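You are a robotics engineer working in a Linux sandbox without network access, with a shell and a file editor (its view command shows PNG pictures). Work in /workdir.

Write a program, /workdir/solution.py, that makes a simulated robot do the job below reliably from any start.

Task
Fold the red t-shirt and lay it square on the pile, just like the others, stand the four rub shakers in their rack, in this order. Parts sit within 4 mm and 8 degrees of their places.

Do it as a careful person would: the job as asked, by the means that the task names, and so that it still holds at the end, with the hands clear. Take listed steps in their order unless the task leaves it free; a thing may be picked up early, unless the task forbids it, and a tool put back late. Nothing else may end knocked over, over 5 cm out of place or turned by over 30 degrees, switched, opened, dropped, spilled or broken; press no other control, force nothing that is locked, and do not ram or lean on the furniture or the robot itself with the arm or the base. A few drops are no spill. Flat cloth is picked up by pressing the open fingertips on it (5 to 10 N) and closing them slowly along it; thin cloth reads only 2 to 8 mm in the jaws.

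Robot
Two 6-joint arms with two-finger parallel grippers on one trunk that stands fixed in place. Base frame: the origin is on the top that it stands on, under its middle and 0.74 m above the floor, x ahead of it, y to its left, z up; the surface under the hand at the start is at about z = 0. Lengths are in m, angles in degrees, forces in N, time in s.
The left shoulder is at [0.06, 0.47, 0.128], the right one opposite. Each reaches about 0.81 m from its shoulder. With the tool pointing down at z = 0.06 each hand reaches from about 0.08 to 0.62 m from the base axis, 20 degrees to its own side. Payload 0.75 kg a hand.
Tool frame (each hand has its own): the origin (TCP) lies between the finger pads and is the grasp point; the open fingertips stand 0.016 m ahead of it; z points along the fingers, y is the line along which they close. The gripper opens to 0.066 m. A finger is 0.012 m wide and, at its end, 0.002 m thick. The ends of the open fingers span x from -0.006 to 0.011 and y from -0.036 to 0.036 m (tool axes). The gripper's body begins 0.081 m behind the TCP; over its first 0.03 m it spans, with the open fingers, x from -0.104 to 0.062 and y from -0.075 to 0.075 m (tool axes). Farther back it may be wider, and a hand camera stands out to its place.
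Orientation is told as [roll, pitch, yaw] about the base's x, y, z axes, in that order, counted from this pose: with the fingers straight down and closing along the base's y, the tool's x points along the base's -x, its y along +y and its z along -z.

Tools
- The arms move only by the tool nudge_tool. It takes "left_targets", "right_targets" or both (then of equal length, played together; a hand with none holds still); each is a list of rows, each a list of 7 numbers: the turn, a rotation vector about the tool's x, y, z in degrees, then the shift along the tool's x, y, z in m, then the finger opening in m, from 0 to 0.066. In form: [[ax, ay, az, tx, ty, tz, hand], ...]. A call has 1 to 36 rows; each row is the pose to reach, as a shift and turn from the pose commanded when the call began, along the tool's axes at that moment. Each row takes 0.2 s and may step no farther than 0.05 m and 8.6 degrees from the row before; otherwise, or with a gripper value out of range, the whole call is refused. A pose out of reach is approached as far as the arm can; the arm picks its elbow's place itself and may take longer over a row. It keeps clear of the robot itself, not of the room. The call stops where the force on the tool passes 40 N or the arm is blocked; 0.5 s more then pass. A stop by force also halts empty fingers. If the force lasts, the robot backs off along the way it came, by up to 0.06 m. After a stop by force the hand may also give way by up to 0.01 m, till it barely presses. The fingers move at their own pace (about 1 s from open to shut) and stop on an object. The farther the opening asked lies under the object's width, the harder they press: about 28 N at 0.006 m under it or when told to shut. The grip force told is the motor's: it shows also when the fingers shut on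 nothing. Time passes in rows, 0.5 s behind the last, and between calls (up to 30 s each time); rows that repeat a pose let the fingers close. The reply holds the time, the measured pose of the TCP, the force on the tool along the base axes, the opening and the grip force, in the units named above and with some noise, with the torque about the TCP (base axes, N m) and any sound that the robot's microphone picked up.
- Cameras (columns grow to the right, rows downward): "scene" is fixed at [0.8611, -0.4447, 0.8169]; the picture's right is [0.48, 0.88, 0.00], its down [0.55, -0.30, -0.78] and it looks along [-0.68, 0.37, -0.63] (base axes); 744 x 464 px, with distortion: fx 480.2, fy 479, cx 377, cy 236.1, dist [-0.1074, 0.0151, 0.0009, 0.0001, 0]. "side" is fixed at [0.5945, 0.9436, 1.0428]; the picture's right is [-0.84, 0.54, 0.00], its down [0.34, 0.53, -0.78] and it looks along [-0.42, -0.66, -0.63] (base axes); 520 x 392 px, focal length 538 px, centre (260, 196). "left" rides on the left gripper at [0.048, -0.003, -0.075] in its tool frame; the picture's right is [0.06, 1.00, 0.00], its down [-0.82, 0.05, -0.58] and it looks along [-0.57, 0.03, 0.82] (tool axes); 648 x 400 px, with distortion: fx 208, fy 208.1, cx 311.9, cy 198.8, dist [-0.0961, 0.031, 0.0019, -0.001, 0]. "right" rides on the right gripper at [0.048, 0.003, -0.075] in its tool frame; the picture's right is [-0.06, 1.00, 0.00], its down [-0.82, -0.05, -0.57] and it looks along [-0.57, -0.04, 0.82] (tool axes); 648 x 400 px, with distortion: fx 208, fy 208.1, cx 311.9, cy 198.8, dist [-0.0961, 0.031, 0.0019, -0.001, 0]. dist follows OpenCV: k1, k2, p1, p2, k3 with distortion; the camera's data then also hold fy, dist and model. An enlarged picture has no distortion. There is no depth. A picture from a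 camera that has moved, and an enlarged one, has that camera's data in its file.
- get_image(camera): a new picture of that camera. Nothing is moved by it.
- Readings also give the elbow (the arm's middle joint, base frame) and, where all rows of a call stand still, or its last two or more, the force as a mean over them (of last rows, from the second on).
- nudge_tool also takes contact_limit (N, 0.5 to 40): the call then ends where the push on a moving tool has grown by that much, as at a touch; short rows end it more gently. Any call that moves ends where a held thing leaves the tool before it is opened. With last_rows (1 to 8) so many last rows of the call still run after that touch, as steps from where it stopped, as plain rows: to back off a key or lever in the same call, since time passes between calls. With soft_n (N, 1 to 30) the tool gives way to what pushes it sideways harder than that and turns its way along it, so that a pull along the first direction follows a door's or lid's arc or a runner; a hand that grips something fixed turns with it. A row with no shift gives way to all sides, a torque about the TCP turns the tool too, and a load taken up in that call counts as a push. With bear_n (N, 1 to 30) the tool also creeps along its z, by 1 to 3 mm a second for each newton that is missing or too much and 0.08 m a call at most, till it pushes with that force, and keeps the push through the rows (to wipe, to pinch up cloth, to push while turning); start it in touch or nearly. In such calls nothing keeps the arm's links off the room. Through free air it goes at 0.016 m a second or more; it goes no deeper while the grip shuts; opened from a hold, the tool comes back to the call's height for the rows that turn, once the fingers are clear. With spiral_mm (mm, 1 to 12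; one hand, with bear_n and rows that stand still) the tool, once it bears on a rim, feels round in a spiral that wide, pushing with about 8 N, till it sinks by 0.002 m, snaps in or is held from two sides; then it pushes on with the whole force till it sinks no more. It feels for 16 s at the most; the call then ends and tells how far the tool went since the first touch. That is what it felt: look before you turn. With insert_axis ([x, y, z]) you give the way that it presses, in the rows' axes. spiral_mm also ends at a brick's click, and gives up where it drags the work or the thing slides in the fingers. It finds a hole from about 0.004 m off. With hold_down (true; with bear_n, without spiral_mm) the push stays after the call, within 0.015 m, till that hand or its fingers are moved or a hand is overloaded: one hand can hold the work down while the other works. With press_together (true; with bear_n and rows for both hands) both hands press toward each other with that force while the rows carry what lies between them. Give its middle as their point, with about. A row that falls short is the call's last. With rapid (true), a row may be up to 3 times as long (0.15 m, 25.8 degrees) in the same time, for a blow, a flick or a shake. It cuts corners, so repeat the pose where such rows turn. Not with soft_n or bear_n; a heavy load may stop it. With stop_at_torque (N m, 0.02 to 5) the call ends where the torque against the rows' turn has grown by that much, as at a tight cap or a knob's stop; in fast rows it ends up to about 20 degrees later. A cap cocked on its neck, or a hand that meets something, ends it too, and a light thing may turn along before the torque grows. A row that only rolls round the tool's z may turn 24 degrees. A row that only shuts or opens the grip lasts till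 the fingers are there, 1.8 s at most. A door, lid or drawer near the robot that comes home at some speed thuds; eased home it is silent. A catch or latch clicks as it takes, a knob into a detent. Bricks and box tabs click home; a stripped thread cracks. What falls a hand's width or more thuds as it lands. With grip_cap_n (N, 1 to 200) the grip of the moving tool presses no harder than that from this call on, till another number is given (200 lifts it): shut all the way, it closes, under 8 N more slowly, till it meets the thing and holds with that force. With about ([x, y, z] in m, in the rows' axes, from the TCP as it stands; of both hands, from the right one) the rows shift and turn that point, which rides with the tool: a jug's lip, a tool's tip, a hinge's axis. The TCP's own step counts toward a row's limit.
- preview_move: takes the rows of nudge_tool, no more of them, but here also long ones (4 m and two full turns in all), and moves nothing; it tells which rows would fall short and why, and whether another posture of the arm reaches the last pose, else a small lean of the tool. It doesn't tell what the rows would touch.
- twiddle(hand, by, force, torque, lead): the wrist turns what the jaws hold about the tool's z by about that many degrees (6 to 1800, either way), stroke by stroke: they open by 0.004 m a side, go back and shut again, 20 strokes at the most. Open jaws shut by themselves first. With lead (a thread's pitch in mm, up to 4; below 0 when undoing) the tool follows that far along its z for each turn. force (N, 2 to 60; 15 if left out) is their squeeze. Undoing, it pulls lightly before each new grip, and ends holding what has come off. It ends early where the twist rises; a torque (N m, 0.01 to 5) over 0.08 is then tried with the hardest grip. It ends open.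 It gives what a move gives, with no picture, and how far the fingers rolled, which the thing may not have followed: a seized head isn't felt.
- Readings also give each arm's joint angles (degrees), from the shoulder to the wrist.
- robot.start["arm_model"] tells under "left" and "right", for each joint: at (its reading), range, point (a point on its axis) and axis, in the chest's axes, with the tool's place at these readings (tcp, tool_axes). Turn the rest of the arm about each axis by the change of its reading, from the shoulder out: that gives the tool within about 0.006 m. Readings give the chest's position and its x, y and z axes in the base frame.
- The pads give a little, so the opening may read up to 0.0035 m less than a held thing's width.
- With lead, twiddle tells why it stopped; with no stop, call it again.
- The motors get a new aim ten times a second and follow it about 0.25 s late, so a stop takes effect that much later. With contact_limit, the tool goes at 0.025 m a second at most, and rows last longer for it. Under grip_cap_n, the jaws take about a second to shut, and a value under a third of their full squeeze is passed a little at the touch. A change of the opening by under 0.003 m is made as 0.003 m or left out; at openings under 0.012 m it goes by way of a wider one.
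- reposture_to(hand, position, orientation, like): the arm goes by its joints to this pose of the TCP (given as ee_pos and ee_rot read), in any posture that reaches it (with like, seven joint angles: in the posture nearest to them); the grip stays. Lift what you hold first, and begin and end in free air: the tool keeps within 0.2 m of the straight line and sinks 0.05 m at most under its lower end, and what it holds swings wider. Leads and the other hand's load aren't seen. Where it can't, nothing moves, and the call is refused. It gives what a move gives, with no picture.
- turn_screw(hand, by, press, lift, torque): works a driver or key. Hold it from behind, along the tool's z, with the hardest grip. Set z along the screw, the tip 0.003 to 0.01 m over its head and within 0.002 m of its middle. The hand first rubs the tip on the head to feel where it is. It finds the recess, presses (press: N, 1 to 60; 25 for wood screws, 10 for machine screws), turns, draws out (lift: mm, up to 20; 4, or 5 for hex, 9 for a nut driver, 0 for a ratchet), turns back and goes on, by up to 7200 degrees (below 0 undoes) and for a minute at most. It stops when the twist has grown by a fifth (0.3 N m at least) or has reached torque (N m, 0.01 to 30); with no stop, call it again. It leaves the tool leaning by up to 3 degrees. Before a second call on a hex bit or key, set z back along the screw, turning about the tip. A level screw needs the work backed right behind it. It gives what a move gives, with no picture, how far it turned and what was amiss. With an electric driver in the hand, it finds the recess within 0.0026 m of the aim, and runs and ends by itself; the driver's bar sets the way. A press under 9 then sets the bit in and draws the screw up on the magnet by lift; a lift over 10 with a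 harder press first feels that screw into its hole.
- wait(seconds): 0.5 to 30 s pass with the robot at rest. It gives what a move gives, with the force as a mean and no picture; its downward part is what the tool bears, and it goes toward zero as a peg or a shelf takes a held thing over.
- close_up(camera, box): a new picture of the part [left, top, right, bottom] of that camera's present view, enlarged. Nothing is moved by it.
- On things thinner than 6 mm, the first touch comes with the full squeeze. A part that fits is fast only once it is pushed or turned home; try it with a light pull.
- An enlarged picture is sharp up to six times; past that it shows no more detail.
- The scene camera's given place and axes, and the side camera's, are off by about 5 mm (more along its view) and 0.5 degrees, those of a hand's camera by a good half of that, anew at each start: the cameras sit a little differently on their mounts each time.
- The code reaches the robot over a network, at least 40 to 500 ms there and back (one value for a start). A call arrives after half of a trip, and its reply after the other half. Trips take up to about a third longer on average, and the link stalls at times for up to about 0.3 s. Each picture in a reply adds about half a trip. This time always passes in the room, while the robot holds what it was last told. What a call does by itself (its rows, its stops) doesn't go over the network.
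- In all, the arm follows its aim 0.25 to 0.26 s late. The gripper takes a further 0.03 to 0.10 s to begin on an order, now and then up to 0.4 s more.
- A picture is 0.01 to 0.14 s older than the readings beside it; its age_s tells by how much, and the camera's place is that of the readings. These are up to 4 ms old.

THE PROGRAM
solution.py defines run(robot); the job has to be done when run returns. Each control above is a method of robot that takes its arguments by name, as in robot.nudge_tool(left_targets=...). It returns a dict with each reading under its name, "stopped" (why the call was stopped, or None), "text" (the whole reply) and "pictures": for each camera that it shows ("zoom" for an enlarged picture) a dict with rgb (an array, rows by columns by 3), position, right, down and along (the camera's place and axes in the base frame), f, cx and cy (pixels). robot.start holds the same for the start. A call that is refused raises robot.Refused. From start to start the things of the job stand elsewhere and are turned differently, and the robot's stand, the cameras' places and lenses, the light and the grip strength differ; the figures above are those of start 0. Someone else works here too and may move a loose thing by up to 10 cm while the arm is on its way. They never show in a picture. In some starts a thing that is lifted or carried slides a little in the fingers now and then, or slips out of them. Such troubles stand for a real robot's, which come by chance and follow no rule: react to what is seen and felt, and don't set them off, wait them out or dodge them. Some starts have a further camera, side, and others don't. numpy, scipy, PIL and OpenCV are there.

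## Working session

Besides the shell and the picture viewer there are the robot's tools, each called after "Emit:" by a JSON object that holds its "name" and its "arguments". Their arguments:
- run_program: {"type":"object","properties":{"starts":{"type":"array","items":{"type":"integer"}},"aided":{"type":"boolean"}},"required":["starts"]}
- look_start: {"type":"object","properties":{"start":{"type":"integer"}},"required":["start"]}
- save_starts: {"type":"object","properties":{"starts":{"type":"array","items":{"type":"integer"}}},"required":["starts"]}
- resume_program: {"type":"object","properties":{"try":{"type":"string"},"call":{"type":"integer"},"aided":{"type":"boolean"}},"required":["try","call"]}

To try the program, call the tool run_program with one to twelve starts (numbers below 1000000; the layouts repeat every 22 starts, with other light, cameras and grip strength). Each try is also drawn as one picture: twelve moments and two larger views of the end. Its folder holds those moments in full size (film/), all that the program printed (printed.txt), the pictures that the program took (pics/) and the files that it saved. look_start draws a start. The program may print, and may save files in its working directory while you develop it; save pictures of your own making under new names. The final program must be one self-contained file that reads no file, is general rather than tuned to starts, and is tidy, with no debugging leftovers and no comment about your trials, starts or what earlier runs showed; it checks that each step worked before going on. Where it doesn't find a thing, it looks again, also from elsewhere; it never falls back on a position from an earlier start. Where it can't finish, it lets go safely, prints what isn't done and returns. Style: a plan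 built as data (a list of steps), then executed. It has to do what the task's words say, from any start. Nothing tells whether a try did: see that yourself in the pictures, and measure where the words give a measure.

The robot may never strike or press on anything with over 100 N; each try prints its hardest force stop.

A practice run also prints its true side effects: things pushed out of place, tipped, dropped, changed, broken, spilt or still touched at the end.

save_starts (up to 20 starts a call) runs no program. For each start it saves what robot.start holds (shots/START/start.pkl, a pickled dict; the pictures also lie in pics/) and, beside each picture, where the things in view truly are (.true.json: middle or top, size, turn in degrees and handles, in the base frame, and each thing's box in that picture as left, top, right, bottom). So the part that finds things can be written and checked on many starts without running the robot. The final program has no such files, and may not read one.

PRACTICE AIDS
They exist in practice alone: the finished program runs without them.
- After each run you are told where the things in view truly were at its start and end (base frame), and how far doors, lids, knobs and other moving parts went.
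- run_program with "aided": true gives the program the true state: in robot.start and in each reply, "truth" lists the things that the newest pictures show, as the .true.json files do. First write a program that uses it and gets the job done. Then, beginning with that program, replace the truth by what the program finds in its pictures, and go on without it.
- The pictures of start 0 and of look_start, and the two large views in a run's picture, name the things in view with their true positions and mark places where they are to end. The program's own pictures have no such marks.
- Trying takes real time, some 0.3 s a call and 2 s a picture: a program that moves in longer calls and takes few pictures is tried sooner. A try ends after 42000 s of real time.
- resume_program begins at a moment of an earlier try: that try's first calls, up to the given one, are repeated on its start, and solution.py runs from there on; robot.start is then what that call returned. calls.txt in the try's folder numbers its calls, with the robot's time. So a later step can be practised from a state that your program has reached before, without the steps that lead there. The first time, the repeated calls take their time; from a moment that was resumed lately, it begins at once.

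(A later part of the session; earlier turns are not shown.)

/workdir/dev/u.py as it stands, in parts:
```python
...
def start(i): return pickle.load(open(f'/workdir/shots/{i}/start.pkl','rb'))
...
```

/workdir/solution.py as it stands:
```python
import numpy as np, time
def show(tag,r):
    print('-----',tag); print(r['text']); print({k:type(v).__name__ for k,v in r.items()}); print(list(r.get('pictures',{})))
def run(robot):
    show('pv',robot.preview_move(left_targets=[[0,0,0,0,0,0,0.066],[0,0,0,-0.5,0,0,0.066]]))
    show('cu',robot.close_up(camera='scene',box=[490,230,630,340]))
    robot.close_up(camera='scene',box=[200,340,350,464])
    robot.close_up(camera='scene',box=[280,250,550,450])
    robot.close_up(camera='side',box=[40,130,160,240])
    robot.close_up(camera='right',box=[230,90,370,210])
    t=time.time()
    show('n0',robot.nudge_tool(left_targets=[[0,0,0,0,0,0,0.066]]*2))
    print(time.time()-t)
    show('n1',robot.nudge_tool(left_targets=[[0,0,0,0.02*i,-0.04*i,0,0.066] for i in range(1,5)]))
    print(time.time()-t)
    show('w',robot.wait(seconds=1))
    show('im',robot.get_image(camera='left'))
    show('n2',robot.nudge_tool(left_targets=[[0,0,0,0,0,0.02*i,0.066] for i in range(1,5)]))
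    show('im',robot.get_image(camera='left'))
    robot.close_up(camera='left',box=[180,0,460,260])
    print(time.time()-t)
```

View /tmp/a.png

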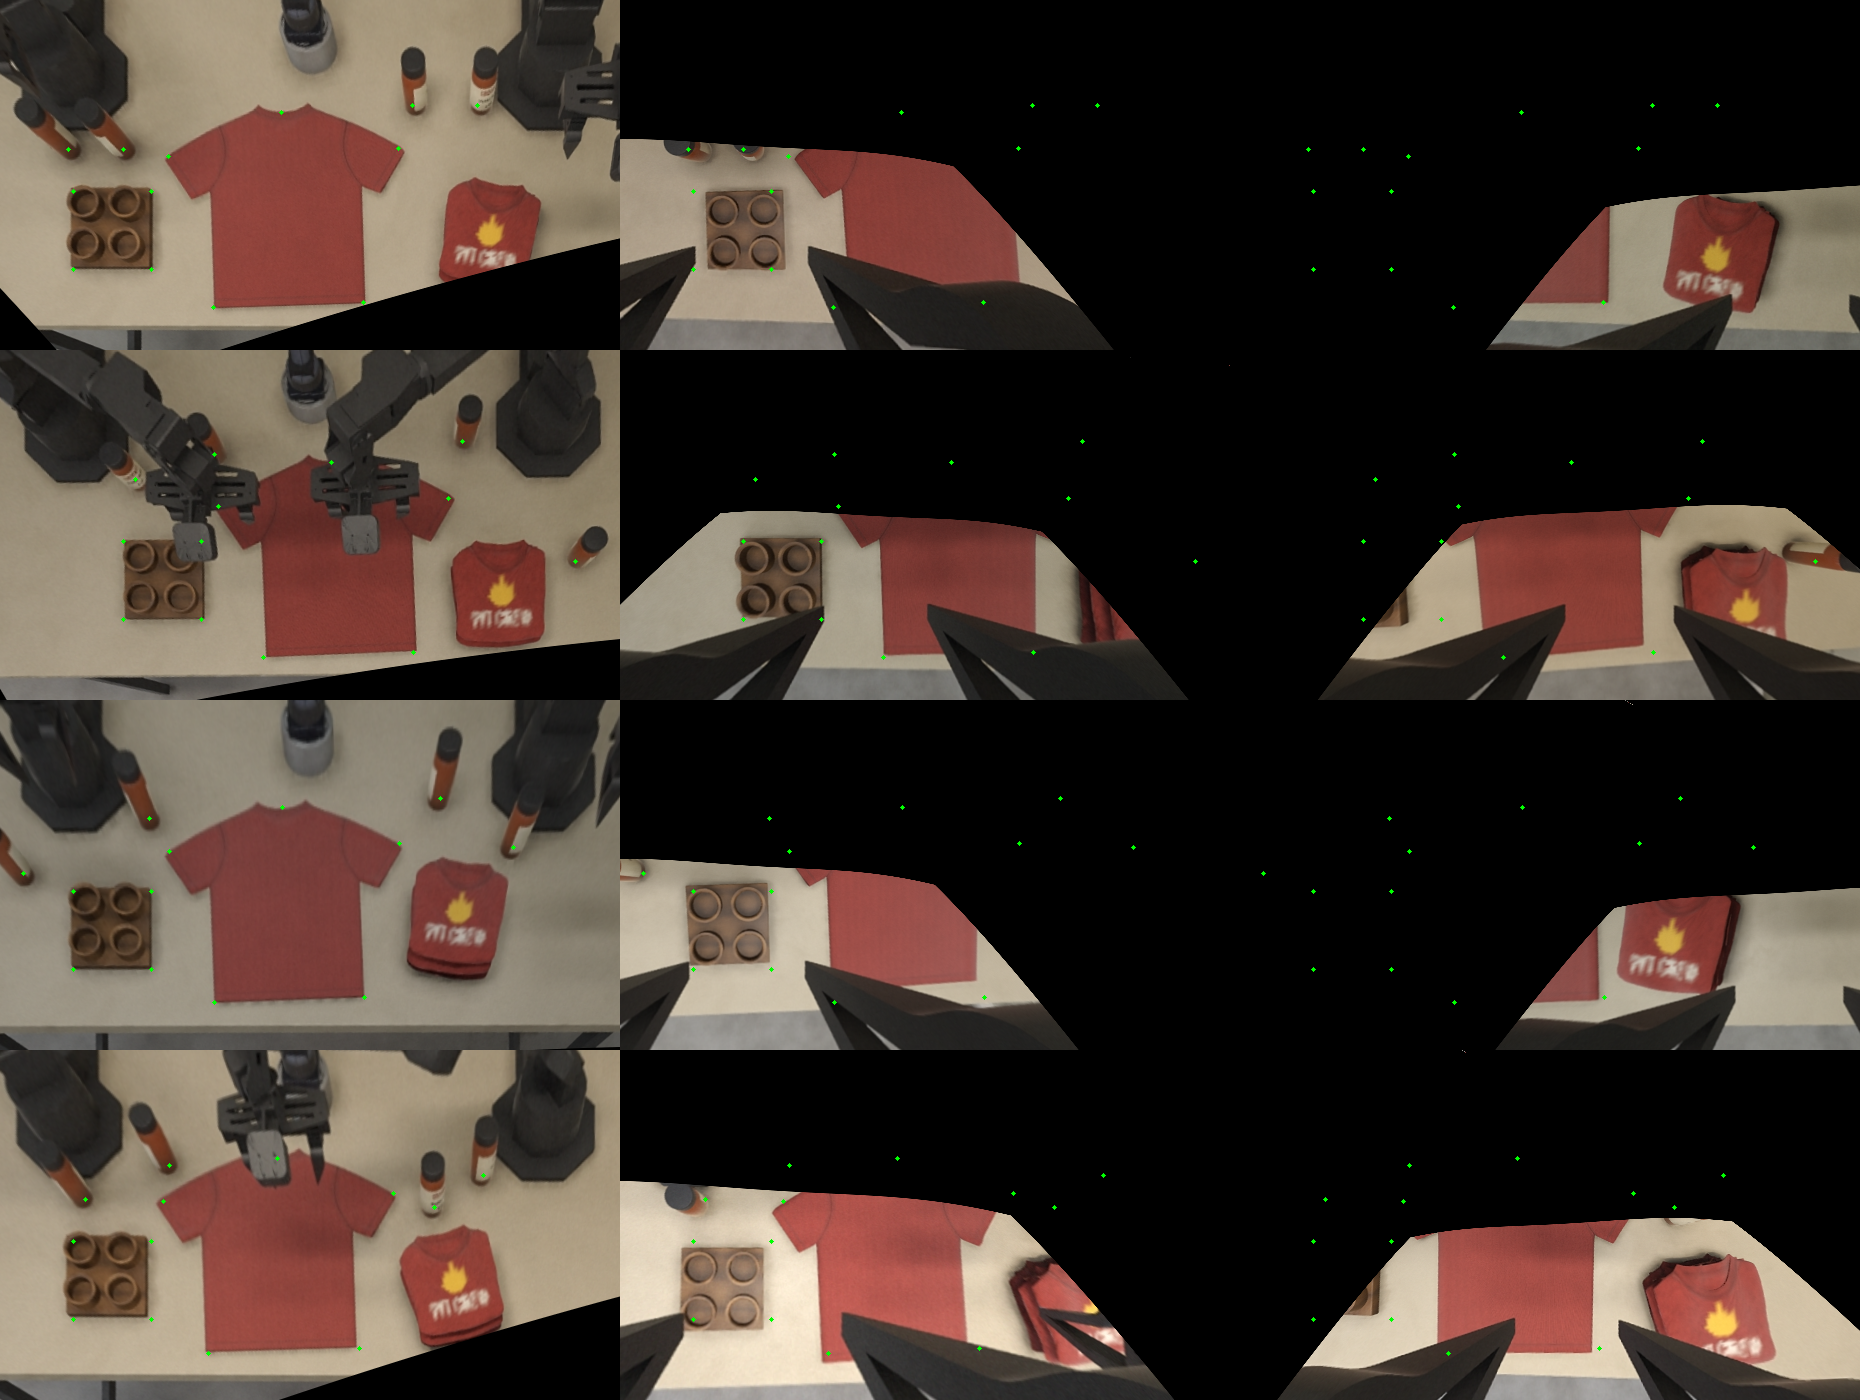

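```bash
cd /workdir; cat > dev/lib0.py <<'E'
import numpy as np, cv2, time
from scipy.spatial.transform import Rotation as Rot
np.set_printoptions(precision=4,suppress=True,linewidth=200)
R0=np.diag([-1.,1,-1])
BASE={'left':np.array([.06,.47,.128]),'right':np.array([.06,-.47,.128])}
def rpy(a): return Rot.from_euler('xyz',a,degrees=True).as_matrix()@R0
def torpy(R): return Rot.from_matrix(R@R0).as_euler('xyz',degrees=True)
def rv(v): return Rot.from_rotvec(v,degrees=True).as_matrix()
def down(yaw=0,lean=(0,0)):
    "lean: degrees the fingers point toward +x,+y"
    return rv([lean[1],-lean[0],0])@rv([0,0,yaw])@R0
def proj(c,P):
    P=np.asarray(P,float); R=np.array([c['right'],c['down'],c['along']]); q=(P-np.array(c['position']))@R.T
    z=np.maximum(q[...,2],1e-3); x=q[...,0]/z; y=q[...,1]/z
    if c.get('dist') is not None:
        k1,k2,p1,p2,k3=c['dist']; r=np.minimum(x*x+y*y,6); g=1+k1*r+k2*r*r+k3*r**3
        x,y=x*g+2*p1*x*y+p2*(r+2*x*x),y*g+p1*(r+2*y*y)+2*p2*x*y
    return np.stack([c['cx']+c['f']*x,c['cy']+c.get('fy',c['f'])*y],-1)
class Bot:
    def __init__(s,robot):
        s.r=robot; s.last=robot.start; s.cams=dict(robot.start.get('pictures',{})); s.C={}; s.g={}; s.t0=time.time(); s.truth=robot.start.get('truth')
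        if 'left_ee_pos' not in s.last: s.last=robot.wait(seconds=0.5)
        for c in ('scene','side'):
            if c not in s.cams: s.pic(c)
        for h in BASE: s.sync(h); s.g[h]=0.066 if s.last[h+'_gripper_force']<5 and s.last[h+'_gripper_width']>0.06 else (0 if s.last[h+'_gripper_force']>5 else s.last[h+'_gripper_width'])
    def pos(s,h): return np.array(s.last[h+'_ee_pos'])
    def rot(s,h): return rpy(s.last[h+'_ee_rot'])
    def sync(s,h): s.C[h]=(s.pos(h),s.rot(h))
    def pic(s,c):
        r=s.r.get_image(camera=c); s.cams[c]=r['pictures'][c]; s.truth=r.get('truth'); return s.cams[c]
    def zoom(s,c,P,rad):
        P=np.array(P,float); uv=proj(s.cams[c],P+rad*np.array([[1,0,0],[-1,0,0],[0,1,0],[0,-1,0],[0,0,.5],[0,0,-.3]]))
        H,W=s.cams[c]['rgb'].shape[:2]; a=np.maximum(uv.min(0),0); b=np.minimum(uv.max(0),[W,H])
        r=s.r.close_up(camera=c,box=[int(a[0]),int(a[1]),int(b[0]),int(b[1])]); s.truth=r.get('truth'); return r['pictures']['zoom']
    def shirt(s):
        for t in s.truth or []:
            if t['name']=='red t-shirt': return t
    def log(s,tag,hs=('left','right')):
        L=s.last
        print(f"[{L['clock']:.1f}s/{time.time()-s.t0:.0f}] {tag}", 'STOP '+str(L['stopped']) if L['stopped'] else '', *[f"\n    {h[0]} {L[h+'_ee_pos']} {L[h+'_ee_rot']} F{L[h+'_wrist_force']} w{L[h+'_gripper_width']} g{L[h+'_gripper_force']}" for h in hs],
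          *[f'\n    {k}: {v}' for k,v in L.items() if not k.startswith(('left_','right_','chest','left joints','right joints')) and k not in('stopped','text','clock','truth','pictures')])
    def move(s,tag='',step=0.04,sync=True,hold=0,kw={},**paths):
        "paths: hand -> list of (pos|None,R|None,grip|None); hands have equal numbers of waypoints"
        hs=list(paths); cur={h:(*s.C[h],s.g[h]) for h in hs}; seq={h:[] for h in hs}
        for i in range(len(paths[hs[0]])):
            nx={}; n=1
            for h in hs:
                w=list(paths[h][i])+[None]*2
                nx[h]=tuple(cur[h][k] if w[k] is None else (np.array(w[k],float) if k<2 else w[k]) for k in range(3))
                n=max(n,np.linalg.norm(nx[h][0]-cur[h][0])/step,np.degrees(Rot.from_matrix(cur[h][1].T@nx[h][1]).magnitude())/8)
            n=int(np.ceil(n-1e-9))
            for h in hs:
                d=Rot.from_matrix(cur[h][1].T@nx[h][1]).as_rotvec(degrees=True)
                for k in range(1,n+1):
                    f=k/n; seq[h].append((cur[h][0]+f*(nx[h][0]-cur[h][0]),cur[h][1]@rv(f*d),cur[h][2]+f*(nx[h][2]-cur[h][2])))
            cur=nx
        for h in hs: seq[h]+=[seq[h][-1]]*hold
        while seq[hs[0]]:
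            n=min(36,len(seq[hs[0]]))
            for h in hs:
                for k in range(n):
                    if np.degrees(Rot.from_matrix(s.C[h][1].T@seq[h][k][1]).magnitude())>165: n=k; break
            args={}
            for h in hs:
                p0,Q=s.C[h]
                args[h+'_targets']=[[*map(float,Rot.from_matrix(Q.T@R).as_rotvec(degrees=True)),*map(float,Q.T@(p-p0)),float(np.clip(g,0,0.066))] for p,R,g in seq[h][:n]]
                s.C[h]=seq[h][n-1][:2]; s.g[h]=seq[h][n-1][2]; seq[h]=seq[h][n:]
            s.last=s.r.nudge_tool(**args,**kw)
            if s.last['stopped']: break
        if sync or s.last['stopped']:
            for h in hs: s.sync(h)
        if tag: s.log(tag,hs)
        return s.last
def frame(t):
    c=np.array(t['own_corners'])[:,:2]; n=np.array(t['neck'])[:2]; e=(c[0]+c[1])/2-n; e/=np.linalg.norm(e); v=np.array([-e[1],e[0]])
    return (lambda u,w,z=0:np.array([*(n+u*e+w*v),z])),np.degrees(np.arctan2(e[1],e[0]))
E
cat > dev/e1.py <<'E'
def run(robot):
    b=Bot(robot); S,yaw=frame(b.shirt()); print(yaw)
    def snap(P,r=0.12):
        b.zoom('scene',P,r); b.zoom('side',P,r); b.pic('left'); print(b.shirt())
    P=S(0.365,0.13)
    b.move('over',left=[(P+[0,0,.2],down(yaw),.03),(P+[0,0,.05],)])
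    b.move('fix',left=[(P+[0,0,.035],down(yaw))])
    b.move('touch',left=[(P+[0,0,-0.0],)],step=.005,kw=dict(contact_limit=5))
    snap(P)
    b.move('bear',left=[(None,)]*6,kw=dict(bear_n=7))
    b.move('pinch',left=[(None,None,g) for g in np.linspace(.026,0,8)],hold=3,kw=dict(bear_n=7))
    snap(P)
    b.move('lift',left=[(P+[0,-0.01,.05],)],step=.01)
    snap(P)
    b.move('lift',left=[(P+[0,-0.04,.07],),(P+[0,-0.08,.03],)],step=.01)
    snap(P)
    b.move('rel',left=[(None,None,.03)],hold=3)
    b.move('up',left=[(P+[-.05,-0.08,.15],)])
    snap(S(.25,.05),.25)
E
cat > dev/mk <<'E'
#!/bin/bash
cd /workdir/dev; cat "$@" > ../solution.py; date
E
cat > dev/sh.py <<'E'
#!/usr/bin/env python3
"sh.py run cols [pattern/indices]: contact sheet of a run's pictures -> /tmp/a.png"
import sys,glob,cv2,numpy as np,os,re
run=sorted(glob.glob('/workdir/runs/%s*'%sys.argv[1]))[-1]; cols=int(sys.argv[2]); fs=[f for f in sorted(glob.glob(run+'/pics/*.png')) if not os.path.basename(f).startswith('000')]
if len(sys.argv)>3 and sys.argv[3]: fs=[f for f in fs if re.search(sys.argv[3],os.path.basename(f))]
if len(sys.argv)>4: fs=eval('fs[%s]'%sys.argv[4])
W=min(1800//cols,744); H=int(W*.625); ims=[]
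for f in fs:
    im=cv2.imread(f); k=min(W/im.shape[1],H/im.shape[0]); im=cv2.resize(im,None,fx=k,fy=k,interpolation=cv2.INTER_AREA); o=np.zeros((H,W,3),np.uint8); o[:im.shape[0],:im.shape[1]]=im[:H,:W]
    cv2.putText(o,os.path.basename(f)[:-4],(3,14),0,0.5,(0,255,255),1); ims.append(o)
while len(ims)%cols: ims.append(ims[0]*0)
cv2.imwrite(os.environ.get('O','/tmp/a.png'),np.vstack([np.hstack(ims[i:i+cols]) for i in range(0,len(ims),cols)]))
E
chmod +x dev/mk dev/sh.py; dev/mk lib0.py e1.py
```

```text
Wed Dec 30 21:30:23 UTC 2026
```

Emit:
{"name": "run_program", "arguments": {"starts": [7], "aided": true}}

```text
start 7: the program ran to its end; ended at 21 s after 24 calls; force stops 0; side effects: none; picture: runs/004_start7/film.png
truly, at the start (base frame, m): red t-shirt middle [0.319, -0.055, 0.002], its own corners (two of the hem, then the upper outer ends) [[0.52, 0.101, 0.002], [0.528, -0.2, 0.002], [0.224, -0.288, 0.003], [0.212, 0.172, 0.003]], the middle of its top edge [0.139, -0.06, 0.002], 100% lying open; rub shaker middle [0.066, -0.306, 0.046], turned -34.0 degrees; rub shaker middle [0.21, -0.403, 0.046], turned 54.0 degrees; rub shaker middle [0.054, 0.335, 0.046], turned 129.0 degrees; rub shaker middle [0.125, 0.191, 0.046], turned 137.0 degrees; display rack middle [0.36, -0.395, 0.014], turned 90.0 degrees; folded red t-shirt middle [0.39, 0.308, 0.051], turned 84.0 degrees; folded red t-shirt middle [0.396, 0.308, 0.03], turned 85.0 degrees; folded red t-shirt middle [0.391, 0.314, 0.01], turned 82.0 degrees
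truly, at the end (base frame, m): red t-shirt middle [0.324, -0.05, 0.002], its own corners (two of the hem, then the upper outer ends) [[0.518, 0.103, 0.002], [0.536, -0.189, 0.002], [0.234, -0.285, 0.002], [0.216, 0.174, 0.002]], the middle of its top edge [0.144, -0.058, 0.002], 100% lying open; rub shaker middle [0.066, -0.306, 0.046], turned -34.0 degrees; rub shaker middle [0.21, -0.403, 0.046], turned 54.0 degrees; rub shaker middle [0.054, 0.335, 0.046], turned 129.0 degrees; rub shaker middle [0.125, 0.191, 0.046], turned 137.0 degrees; display rack middle [0.36, -0.395, 0.014], turned 90.0 degrees; folded red t-shirt middle [0.396, 0.308, 0.03], turned 85.0 degrees; folded red t-shirt middle [0.39, 0.308, 0.051], turned 84.0 degrees; folded red t-shirt middle [0.391, 0.314, 0.01], turned 82.0 degrees
ners': [[0.224, -0.288, 0.003], [0.528, -0.2, 0.002], [0.52, 0.1, 0.002], [0.212, 0.172, 0.003]], 'top_z': 0.008, 'own_corners': [[0.52, 0.1, 0.002], [0.528, -0.2, 0.002], [0.224, -0.288, 0.003], [0.212, 0.172, 0.003]], 'lies_open': 1.0, 'neck': [0.139, -0.06, 0.002]}
[8.7s/49] bear  
    l [0.5079, 0.0768, 0.0206] [-1.2, -1.3, 1.8] F[7.8, -7.6, 9.7] w0.0296 g0.0
[13.3s/98] pinch  
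    l [0.5075, 0.0752, 0.0203] [-1.6, -1.6, 1.7] F[-4.5, 2.6, 8.6] w0.003 g30.1
{'name': 'red t-shirt', 'centre': [0.325, -0.051, 0.002], 'corners': [[0.234, -0.284, 0.003], [0.536, -0.19, 0.002], [0.521, 0.083, 0.001], [0.216, 0.174, 0.002]], 'top_z': 0.014, 'own_corners': [[0.521, 0.083, 0.001], [0.536, -0.19, 0.002], [0.234, -0.284, 0.003], [0.216, 0.174, 0.002]], 'lies_open': 1.0, 'neck': [0.145, -0.058, 0.002]}
[15.4s/123] lift  
    l [0.4998, 0.0774, 0.0315] [-0.1, -0.1, 1.6] F[-8.3, 8.1, -2.1] w0.003 g29.8
{'name': 'red t-shirt', 'centre': [0.324, -0.051, 0.003], 'corners': [[0.234, -0.285, 0.003], [0.537, -0.189, 0.002], [0.514, 0.086, 0.01], [0.216, 0.174, 0.002]], 'top_z': 0.026, 'own_corners': [[0.514, 0.086, 0.01], [0.537, -0.189, 0.002], [0.234, -0.285, 0.003], [0.216, 0.174, 0.002]], 'lies_open': 1.0, 'neck': [0.144, -0.058, 0.002]}
[17.0s/140] lift  
    l [0.5, 0.0678, 0.0478] [-0.6, -0.5, 1.6] F[-5.7, 5.3, 1.8] w0.003 g29.9 
    left hand out of reach, approached as far as the arm can: row 2 (row 2: joint 2 at its end (1 is at the shoulder); short by 0.006 m and 0.0 degrees)
{'name': 'red t-shirt', 'centre': [0.324, -0.051, 0.003], 'corners': [[0.234, -0.285, 0.003], [0.536, -0.189, 0.002], [0.514, 0.076, 0.024], [0.216, 0.174, 0.002]], 'top_z': 0.04, 'own_corners': [[0.514, 0.076, 0.024], [0.536, -0.189, 0.002], [0.234, -0.285, 0.003], [0.216, 0.174, 0.002]], 'lies_open': 1.0, 'neck': [0.144, -0.058, 0.002]}
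[19.5s/158] rel  
    l [0.5004, 0.0674, 0.0457] [-0.6, -0.6, 1.6] F[2.7, -1.7, 1.3] w0.03 g0.1
[20.6s/160] up  
    l [0.4955, 0.0651, 0.0499] [-0.3, -0.3, 1.5] F[-3.8, 3.8, 0.0] w0.03 g0.0 
    left hand out of reach, approached as far as the arm can: row 1 (row 1: the arm is stretched; short by 0.025 m and 0.0 degrees)
{'name': 'red t-shirt', 'centre': [0.324, -0.05, 0.002], 'corners': [[0.234, -0.285, 0.002], [0.536, -0.189, 0.002], [0.518, 0.103, 0.002], [0.216, 0.174, 0.002]], 'top_z': 0.01, 'own_corners': [[0.518, 0.103, 0.002], [0.536, -0.189, 0.002], [0.234, -0.285, 0.002], [0.216, 0.174, 0.002]], 'lies_open': 1.0, 'neck': [0.144, -0.058, 0.002]}
```

```bash
cd /workdir; dev/sh.py 0 3
```

```text
(no output)
```

View /tmp/a.png

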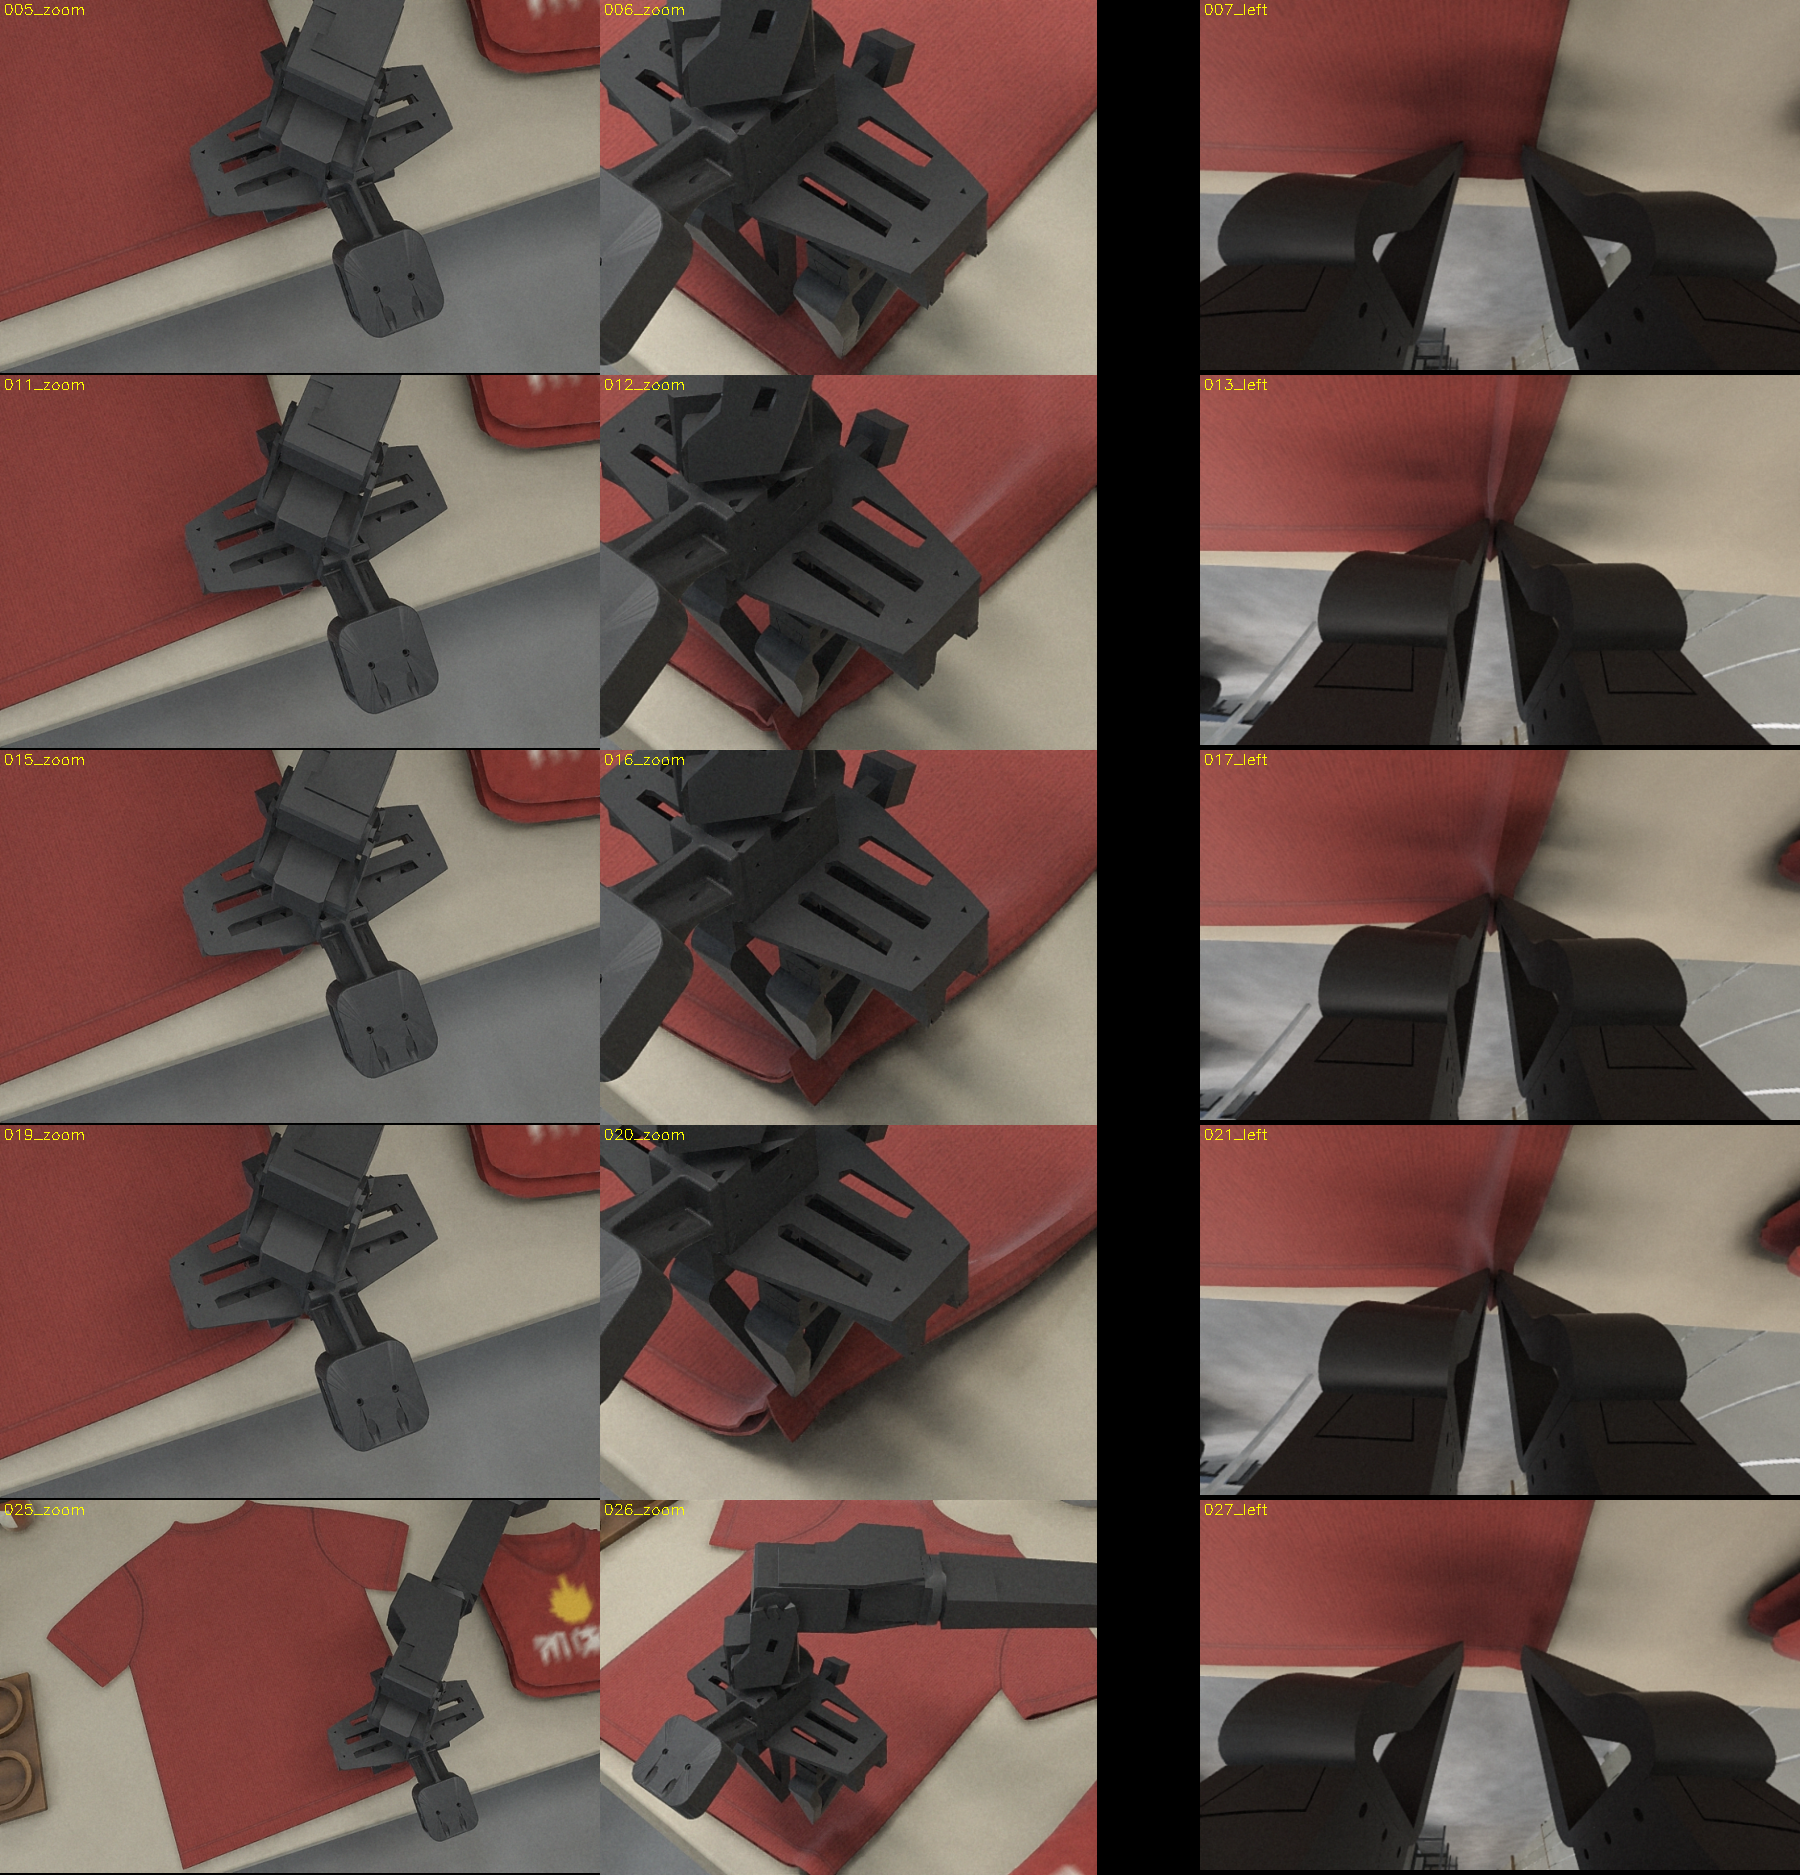

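```bash
cd /workdir; grep -v "^{" runs/004_start7/printed.txt | head -12; cat runs/004_start7/calls.txt | head -12
cat >> dev/lib0.py <<'E'
def need_lean(h,P,margin=0.012):
    "least outward lean (deg) with which the TCP reaches P"
    r=np.linalg.norm(np.array(P[:2])-BASE[h][:2])
    for t in np.arange(0,60,.5):
        z=P[2]+.2*np.cos(np.radians(t))-.128; w=r-.2*np.sin(np.radians(t))
        ok=np.hypot(w,z)<.606-margin and (z>.095 or np.hypot(w-.302,z-.046)<.3-margin)
        if ok: return t
    return 60
def azim(h,P):
    d=np.array(P[:2])-BASE[h][:2]; return np.degrees(np.arctan2(d[1],d[0]))
def reachR(h,P,yaw,extra=0,lean=None):
    t=need_lean(h,P)+extra if lean is None else lean; a=np.radians(azim(h,P)); return down(yaw,(t*np.cos(a),t*np.sin(a)))
def pinchR(h,P,yaw):
    "lean about the closing line only, so both tips touch"
    d=np.array([np.cos(np.radians(yaw)),np.sin(np.radians(yaw))]); c=np.cos(np.radians(azim(h,P)-yaw))
    t=need_lean(h,np.array([P[0],P[1],.03]))/max(abs(c),.5)*np.sign(c); return down(yaw,t*d)
def tcp(tip,R): return np.array(tip)-R@[0,0,.016]
def pinch(b,spec,w=.03,z=0.):
    "spec: hand->(tip point,R)"
    b.move('',**{h:[(tcp(P+[0,0,.12],R),reachR(h,P+[0,0,.12],torpy(R)[2]),w),(tcp(P+[0,0,z+.03],R),R)] for h,(P,R) in spec.items()})
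    b.move('',**{h:[(tcp(P+[0,0,z+.012],R),R)] for h,(P,R) in spec.items()})
    b.move('bear',kw=dict(bear_n=7),**{h:[(None,)]*6 for h in spec})
    b.move('pinch',hold=1,kw=dict(bear_n=7),**{h:[(None,None,g) for g in (w*.66,w*.33,0)] for h in spec})
def arc(A,B,hgt,n=8,zend=.012):
    A=np.array(A);B=np.array(B); out=[]
    for k in range(1,n+1):
        a=np.pi*k/n; p=A+(B-A)*(1-np.cos(a))/2; p[2]=hgt*np.sin(a)+zend*k/n+.008; out.append(p)
    return out
PARK={'left':np.array([.33,.42,.25]),'right':np.array([.33,-.42,.25])}
def park(b,hs):
    b.move('',**{h:[(PARK[h],down(0))] for h in hs})
E
cat > dev/e2.py <<'E'
def fold(b,S,spec,yaw):
    "spec: hand->(u,v,tool yaw)"
    pp={h:(S(u,v),pinchR(h,S(u,v),y)) for h,(u,v,y) in spec.items()}
    pinch(b,pp)
    paths={}
    for h,(u,v,y) in spec.items():
        sg=np.sign(v); A=S(u,v); B=S(u,sg*.18-v); rad=abs(v)-.09
        paths[h]=[(tcp(p,reachR(h,p,y)),reachR(h,p,y)) for p in arc(A,B,rad*.85)]
    b.move('half',sync=False,**{h:p[:4] for h,p in paths.items()}); snap(b,S)
    b.move('over',**{h:p[4:] for h,p in paths.items()}); snap(b,S)
    b.move('',hold=1,**{h:[(None,None,.03)] for h in spec})
    b.move('',**{h:[(b.pos(h)+[0,0,.05],reachR(h,b.pos(h)+[0,0,.05],spec[h][2])),(b.pos(h)*.5+PARK[h]*.5+[0,0,.05],down(0)),(PARK[h],down(0))] for h in spec}); snap(b,S)
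    print(b.shirt())
def snap(b,S):
    b.zoom('scene',S(.2,.05),.26); b.zoom('side',S(.2,.05),.26)
def run(robot):
    b=Bot(robot); S,yaw=frame(b.shirt()); k=round(b.shirt()['neck'][0],3); print(k)
    if k==.115:   #21 two-handed
        fold(b,S,dict(left=(.36,.13,-40),right=(.1,.205,80)),yaw)
    elif k==.125: #2 sleeve, then hem
        fold(b,S,dict(left=(.115,.195,yaw-25)),yaw); fold(b,S,dict(left=(.36,.13,yaw)),yaw)
    else:  #20
        fold(b,S,dict(left=(.33,.13,yaw)),yaw); fold(b,S,dict(left=(.115,.195,yaw-90)),yaw)
E
dev/mk lib0.py e2.py
```

```text
1.5622249168423974
[2.7s/4] over  
    l [0.4839, 0.1376, 0.1989] [0.9, 0.1, 0.9] F[-7.1, 6.5, -2.5] w0.0331 g0.1 
    left hand out of reach, approached as far as the arm can: row 10 (row 10: the arm is stretched; short by 0.023 m and 0.0 degrees)
[4.4s/7] fix  
    l [0.5034, 0.0825, 0.0336] [0.2, 0.2, 1.7] F[-10.0, 8.9, -0.3] w0.03 g0.1
[6.2s/19] touch STOP stopped in row 6 (left hand): the force on the tool changed by as much as was asked; the commanded pose now lies on the row's line, as far along as the tool got 
    l [0.505, 0.0798, 0.0239] [-0.3, -0.4, 1.8] F[-12.0, 11.2, -1.0] w0.03 g0.0 
    stopped in row 6 (left hand): the force on the tool changed by as much as was asked; the commanded pose now lies on the row's line, as far along as the tool got
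[8.7s/49] bear  
    l [0.5079, 0.0768, 0.0206] [-1.2, -1.3, 1.8] F[7.8, -7.6, 9.7] w0.0296 g0.0
[13.3s/98] pinch  
1 2.7 s nudge_tool
2 4.4 s nudge_tool
3 6.2 s nudge_tool
4 6.3 s close_up
5 6.5 s close_up
6 6.7 s get_image
7 8.7 s nudge_tool
8 13.3 s nudge_tool
9 13.4 s close_up
10 13.7 s close_up
11 13.8 s get_image
12 15.4 s nudge_tool
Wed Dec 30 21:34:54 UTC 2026
```

Emit:
{"name": "run_program", "arguments": {"starts": [21,2,20], "aided": true}}

```text
start 21: the program ran to its end; ended at 30 s after 14 calls; force stops 0; side effects: none; picture: runs/005_start21/film.png
truly, at the start (base frame, m): red t-shirt middle [0.295, -0.048, 0.002], its own corners (two of the hem, then the upper outer ends) [[0.495, 0.109, 0.002], [0.505, -0.192, 0.002], [0.202, -0.282, 0.003], [0.186, 0.178, 0.003]], the middle of its top edge [0.115, -0.055, 0.002], 100% lying open; rub shaker middle [0.136, -0.321, 0.046], turned -69.0 degrees; rub shaker middle [0.248, -0.574, 0.046], turned -96.0 degrees; rub shaker middle [0.195, 0.406, 0.046], turned -167.0 degrees; rub shaker middle [0.097, 0.26, 0.046], turned -81.0 degrees; display rack middle [0.36, -0.395, 0.014], turned 90.0 degrees; folded red t-shirt middle [0.363, 0.284, 0.051], turned 81.0 degrees; folded red t-shirt middle [0.37, 0.283, 0.03], turned 82.0 degrees; folded red t-shirt middle [0.365, 0.29, 0.01], turned 80.0 degrees
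truly, at the end (base frame, m): red t-shirt middle [0.297, -0.067, 0.005], its own corners (two of the hem, then the upper outer ends) [[0.499, 0.01, 0.018], [0.498, -0.176, 0.002], [0.19, -0.255, 0.002], [0.194, -0.068, 0.021]], the middle of its top edge [0.117, -0.023, 0.002], 73% lying open; rub shaker middle [0.136, -0.321, 0.046], turned -69.0 degrees; rub shaker middle [0.248, -0.574, 0.046], turned -96.0 degrees; rub shaker middle [0.195, 0.406, 0.046], turned -167.0 degrees; rub shaker middle [0.097, 0.26, 0.046], turned -81.0 degrees; display rack middle [0.36, -0.395, 0.014], turned 90.0 degrees; folded red t-shirt middle [0.363, 0.284, 0.051], turned 81.0 degrees; folded red t-shirt middle [0.37, 0.283, 0.03], turned 82.0 degrees; folded red t-shirt middle [0.365, 0.29, 0.01], turned 80.0 degrees
0.115
[7.0s/27] bear  
    l [0.4731, 0.0875, 0.018] [0.2, -0.8, -39.6] F[2.5, -3.7, 10.3] w0.0293 g0.1 
    r [0.2105, 0.1567, 0.0178] [0.0, -16.9, 79.8] F[-4.2, -16.4, 4.5] w0.03 g0.0
[18.6s/231] pinch  
    l [0.4694, 0.083, 0.018] [-0.2, -0.9, -40.6] F[0.5, -2.1, 10.1] w0.0019 g15.7 
    r [0.2154, 0.1644, 0.0171] [-0.4, -18.5, 79.7] F[-2.0, -11.4, 9.8] w0.003 g33.4
[20.9s/269] half  
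    l [0.4713, 0.0554, 0.0508] [0.3, -0.8, -39.8] F[-8.9, 9.5, -0.7] w0.0019 g15.6 
    r [0.2114, 0.0381, 0.1042] [0.4, 2.6, 80.2] F[4.5, 15.7, 1.4] w0.003 g33.1
[23.3s/306] over  
    l [0.4714, 0.0149, 0.0236] [-0.9, -8.7, -40.1] F[5.1, -5.5, 2.3] w0.0019 g15.2 
    r [0.2143, -0.0776, 0.0295] [0.3, 1.1, 80.3] F[1.8, 2.8, 1.5] w0.003 g33.1
{'name': 'red t-shirt', 'centre': [0.297, -0.067, 0.005], 'corners': [[0.2, -0.263, 0.003], [0.498, -0.176, 0.002], [0.492, 0.059, 0.013], [0.115, 0.008, 0.009]], 'top_z': 0.029, 'own_corners': [[0.499, 0.01, 0.018], [0.498, -0.176, 0.002], [0.19, -0.255, 0.002], [0.194, -0.068, 0.021]], 'lies_open': 0.73, 'neck': [0.117, -0.023, 0.002]}

start 2: the program ran to its end; ended at 34 s after 28 calls; force stops 0; side effects: none; picture: runs/005_start2/film.png
truly, at the start (base frame, m): red t-shirt middle [0.305, -0.05, 0.002], its own corners (two of the hem, then the upper outer ends) [[0.505, 0.107, 0.002], [0.515, -0.194, 0.003], [0.212, -0.284, 0.003], [0.196, 0.176, 0.003]], the middle of its top edge [0.125, -0.057, 0.002], 100% lying open; rub shaker middle [0.198, -0.483, 0.046], turned -76.0 degrees; rub shaker middle [0.199, -0.374, 0.046], turned -17.0 degrees; rub shaker middle [0.111, 0.206, 0.046], turned -147.0 degrees; rub shaker middle [0.11, 0.336, 0.046], turned 127.0 degrees; folded red t-shirt middle [0.39, 0.347, 0.051], turned 81.0 degrees; folded red t-shirt middle [0.397, 0.346, 0.03], turned 82.0 degrees; display rack middle [0.36, -0.395, 0.014], turned 90.0 degrees; folded red t-shirt middle [0.392, 0.353, 0.01], turned 79.0 degrees
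truly, at the end (base frame, m): red t-shirt middle [0.306, -0.059, 0.005], its own corners (two of the hem, then the upper outer ends) [[0.513, 0.037, 0.006], [0.504, -0.186, 0.002], [0.201, -0.258, 0.002], [0.216, -0.019, 0.023]], the middle of its top edge [0.126, -0.026, 0.002], 78% lying open; rub shaker middle [0.198, -0.483, 0.046], turned -76.0 degrees; rub shaker middle [0.199, -0.374, 0.046], turned -17.0 degrees; rub shaker middle [0.111, 0.206, 0.046], turned -147.0 degrees; rub shaker middle [0.11, 0.336, 0.046], turned 127.0 degrees; folded red t-shirt middle [0.39, 0.347, 0.051], turned 81.0 degrees; folded red t-shirt middle [0.397, 0.346, 0.03], turned 82.0 degrees; folded red t-shirt middle [0.392, 0.353, 0.01], turned 79.0 degrees; display rack middle [0.36, -0.395, 0.014], turned 90.0 degrees
0.125
[5.7s/26] bear  
    l [0.2348, 0.1394, 0.0194] [-0.4, -0.8, -22.9] F[-1.7, 1.5, 14.7] w0.03 g0.3
[7.7s/62] pinch  
    l [0.2359, 0.1412, 0.0197] [-0.2, -0.6, -22.8] F[-2.1, 2.4, 10.7] w0.0036 g23.1
[9.5s/93] half  
    l [0.2374, 0.0444, 0.1083] [0.9, 1.0, -23.0] F[-3.4, 9.5, -1.4] w0.0036 g22.8
[11.4s/124] over  
    l [0.2454, -0.0632, 0.0256] [1.0, 0.9, -22.9] F[-3.6, 11.5, 1.8] w0.0036 g22.8
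{'name': 'red t-shirt', 'centre': [0.306, -0.059, 0.005], 'corners': [[0.201, -0.258, 0.002], [0.504, -0.186, 0.002], [0.508, 0.06, 0.013], [0.113, 0.024, 0.002]], 'top_z': 0.032, 'own_corners': [[0.513, 0.036, 0.007], [0.504, -0.186, 0.002], [0.201, -0.258, 0.002], [0.216, -0.019, 0.023]], 'lies_open': 0.78, 'neck': [0.126, -0.026, 0.002]}
[23.0s/189] bear  
    l [0.4842, 0.0824, 0.0223] [-0.9, -1.0, 2.2] F[0.4, -1.0, 3.1] w0.0304 g0.1
[25.4s/194] pinch  
    l [0.4842, 0.0858, 0.0172] [-0.5, -0.8, 2.3] F[3.3, -1.0, 9.3] w0.0 g25.0
[26.7s/197] half  
    l [0.4805, 0.0463, 0.051] [-3.3, -2.9, 1.8] F[9.0, -8.9, -0.2] w0.0 g24.7
[28.3s/208] over  
    l [0.4781, 0.0085, 0.0286] [-8.8, -7.3, 2.4] F[-9.3, 11.6, 0.4] w0.0 g25.0
{'name': 'red t-shirt', 'centre': [0.306, -0.059, 0.005], 'corners': [[0.211, -0.266, 0.003], [0.504, -0.186, 0.002], [0.508, 0.064, 0.011], [0.113, 0.024, 0.002]], 'top_z': 0.032, 'own_corners': [[0.513, 0.037, 0.006], [0.504, -0.186, 0.002], [0.201, -0.258, 0.002], [0.216, -0.019, 0.023]], 'lies_open': 0.78, 'neck': [0.126, -0.026, 0.002]}

start 20: the program ran to its end; ended at 44 s after 28 calls; force stops 0; side effects: none; picture: runs/005_start20/film.png
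truly, at the start (base frame, m): red t-shirt middle [0.255, -0.05, 0.002], its own corners (two of the hem, then the upper outer ends) [[0.455, 0.108, 0.002], [0.465, -0.194, 0.003], [0.162, -0.284, 0.003], [0.146, 0.176, 0.003]], the middle of its top edge [0.075, -0.056, 0.002], 100% lying open; rub shaker middle [0.038, -0.332, 0.046], turned 63.0 degrees; rub shaker middle [0.073, -0.253, 0.046], turned -136.0 degrees; rub shaker middle [0.033, 0.16, 0.046], turned -104.0 degrees; rub shaker middle [0.069, 0.27, 0.046], turned -106.0 degrees; display rack middle [0.31, -0.395, 0.014], turned 90.0 degrees; folded red t-shirt middle [0.312, 0.296, 0.051], turned 92.0 degrees; folded red t-shirt middle [0.318, 0.295, 0.03], turned 93.0 degrees; folded red t-shirt middle [0.311, 0.302, 0.01], turned 91.0 degrees
truly, at the end (base frame, m): red t-shirt middle [0.269, -0.073, 0.007], its own corners (two of the hem, then the upper outer ends) [[0.439, 0.066, 0.014], [0.482, -0.159, 0.005], [0.185, -0.273, 0.002], [0.187, -0.026, 0.033]], the middle of its top edge [0.089, -0.051, 0.002], 70% lying open; rub shaker middle [0.038, -0.332, 0.046], turned 63.0 degrees; rub shaker middle [0.073, -0.253, 0.046], turned -136.0 degrees; rub shaker middle [0.033, 0.16, 0.046], turned -104.0 degrees; rub shaker middle [0.069, 0.27, 0.046], turned -106.0 degrees; folded red t-shirt middle [0.312, 0.296, 0.051], turned 92.0 degrees; display rack middle [0.31, -0.395, 0.014], turned 90.0 degrees; folded red t-shirt middle [0.318, 0.295, 0.03], turned 93.0 degrees; folded red t-shirt middle [0.311, 0.302, 0.01], turned 91.0 degrees
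0.075
[6.2s/30] bear  
    l [0.4002, 0.084, 0.0215] [-0.6, -0.9, 1.7] F[0.1, -0.5, 11.0] w0.03 g0.1
[13.1s/145] pinch  
    l [0.4001, 0.0843, 0.0217] [-0.5, -0.8, 1.7] F[-0.1, -1.4, 9.3] w0.0024 g6.7
[14.6s/167] half  
    l [0.4034, 0.0526, 0.0523] [1.1, 0.9, 2.3] F[-8.1, 11.1, -1.2] w0.002 g5.5
[16.8s/193] over  
    l [0.4057, 0.0143, 0.0256] [1.3, 0.9, 2.4] F[-8.9, 13.2, 0.8] w0.0022 g6.3
{'name': 'red t-shirt', 'centre': [0.272, -0.04, 0.004], 'corners': [[0.192, -0.276, 0.003], [0.481, -0.159, 0.006], [0.2, 0.187, 0.002], [0.081, 0.008, 0.002]], 'top_z': 0.028, 'own_corners': [[0.459, 0.037, 0.011], [0.481, -0.159, 0.006], [0.181, -0.269, 0.003], [0.189, 0.18, 0.001]], 'lies_open': 0.93, 'neck': [0.094, -0.043, 0.002]}
[30.0s/286] bear  
    l [0.1858, 0.1387, 0.0223] [0.6, -0.8, -88.3] F[-0.7, 0.9, 14.1] w0.0302 g0.0
[32.2s/311] pinch  
    l [0.1857, 0.1388, 0.0217] [0.5, -0.7, -88.5] F[-0.6, -0.9, 10.4] w0.0036 g19.3
[33.9s/331] half  
    l [0.1897, 0.0465, 0.1064] [-0.6, 1.6, -88.0] F[-1.4, 8.0, -0.9] w0.0036 g19.5
[36.3s/359] over  
    l [0.1914, -0.0579, 0.0294] [-0.5, 1.4, -87.9] F[-3.3, 12.5, 6.0] w0.0036 g19.6
{'name': 'red t-shirt', 'centre': [0.269, -0.073, 0.007], 'corners': [[0.196, -0.28, 0.003], [0.482, -0.159, 0.005], [0.425, 0.09, 0.014], [0.085, -0.022, 0.009]], 'top_z': 0.035, 'own_corners': [[0.439, 0.066, 0.014], [0.482, -0.159, 0.005], [0.185, -0.273, 0.002], [0.187, -0.026, 0.033]], 'lies_open': 0.7, 'neck': [0.089, -0.051, 0.002]}
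```

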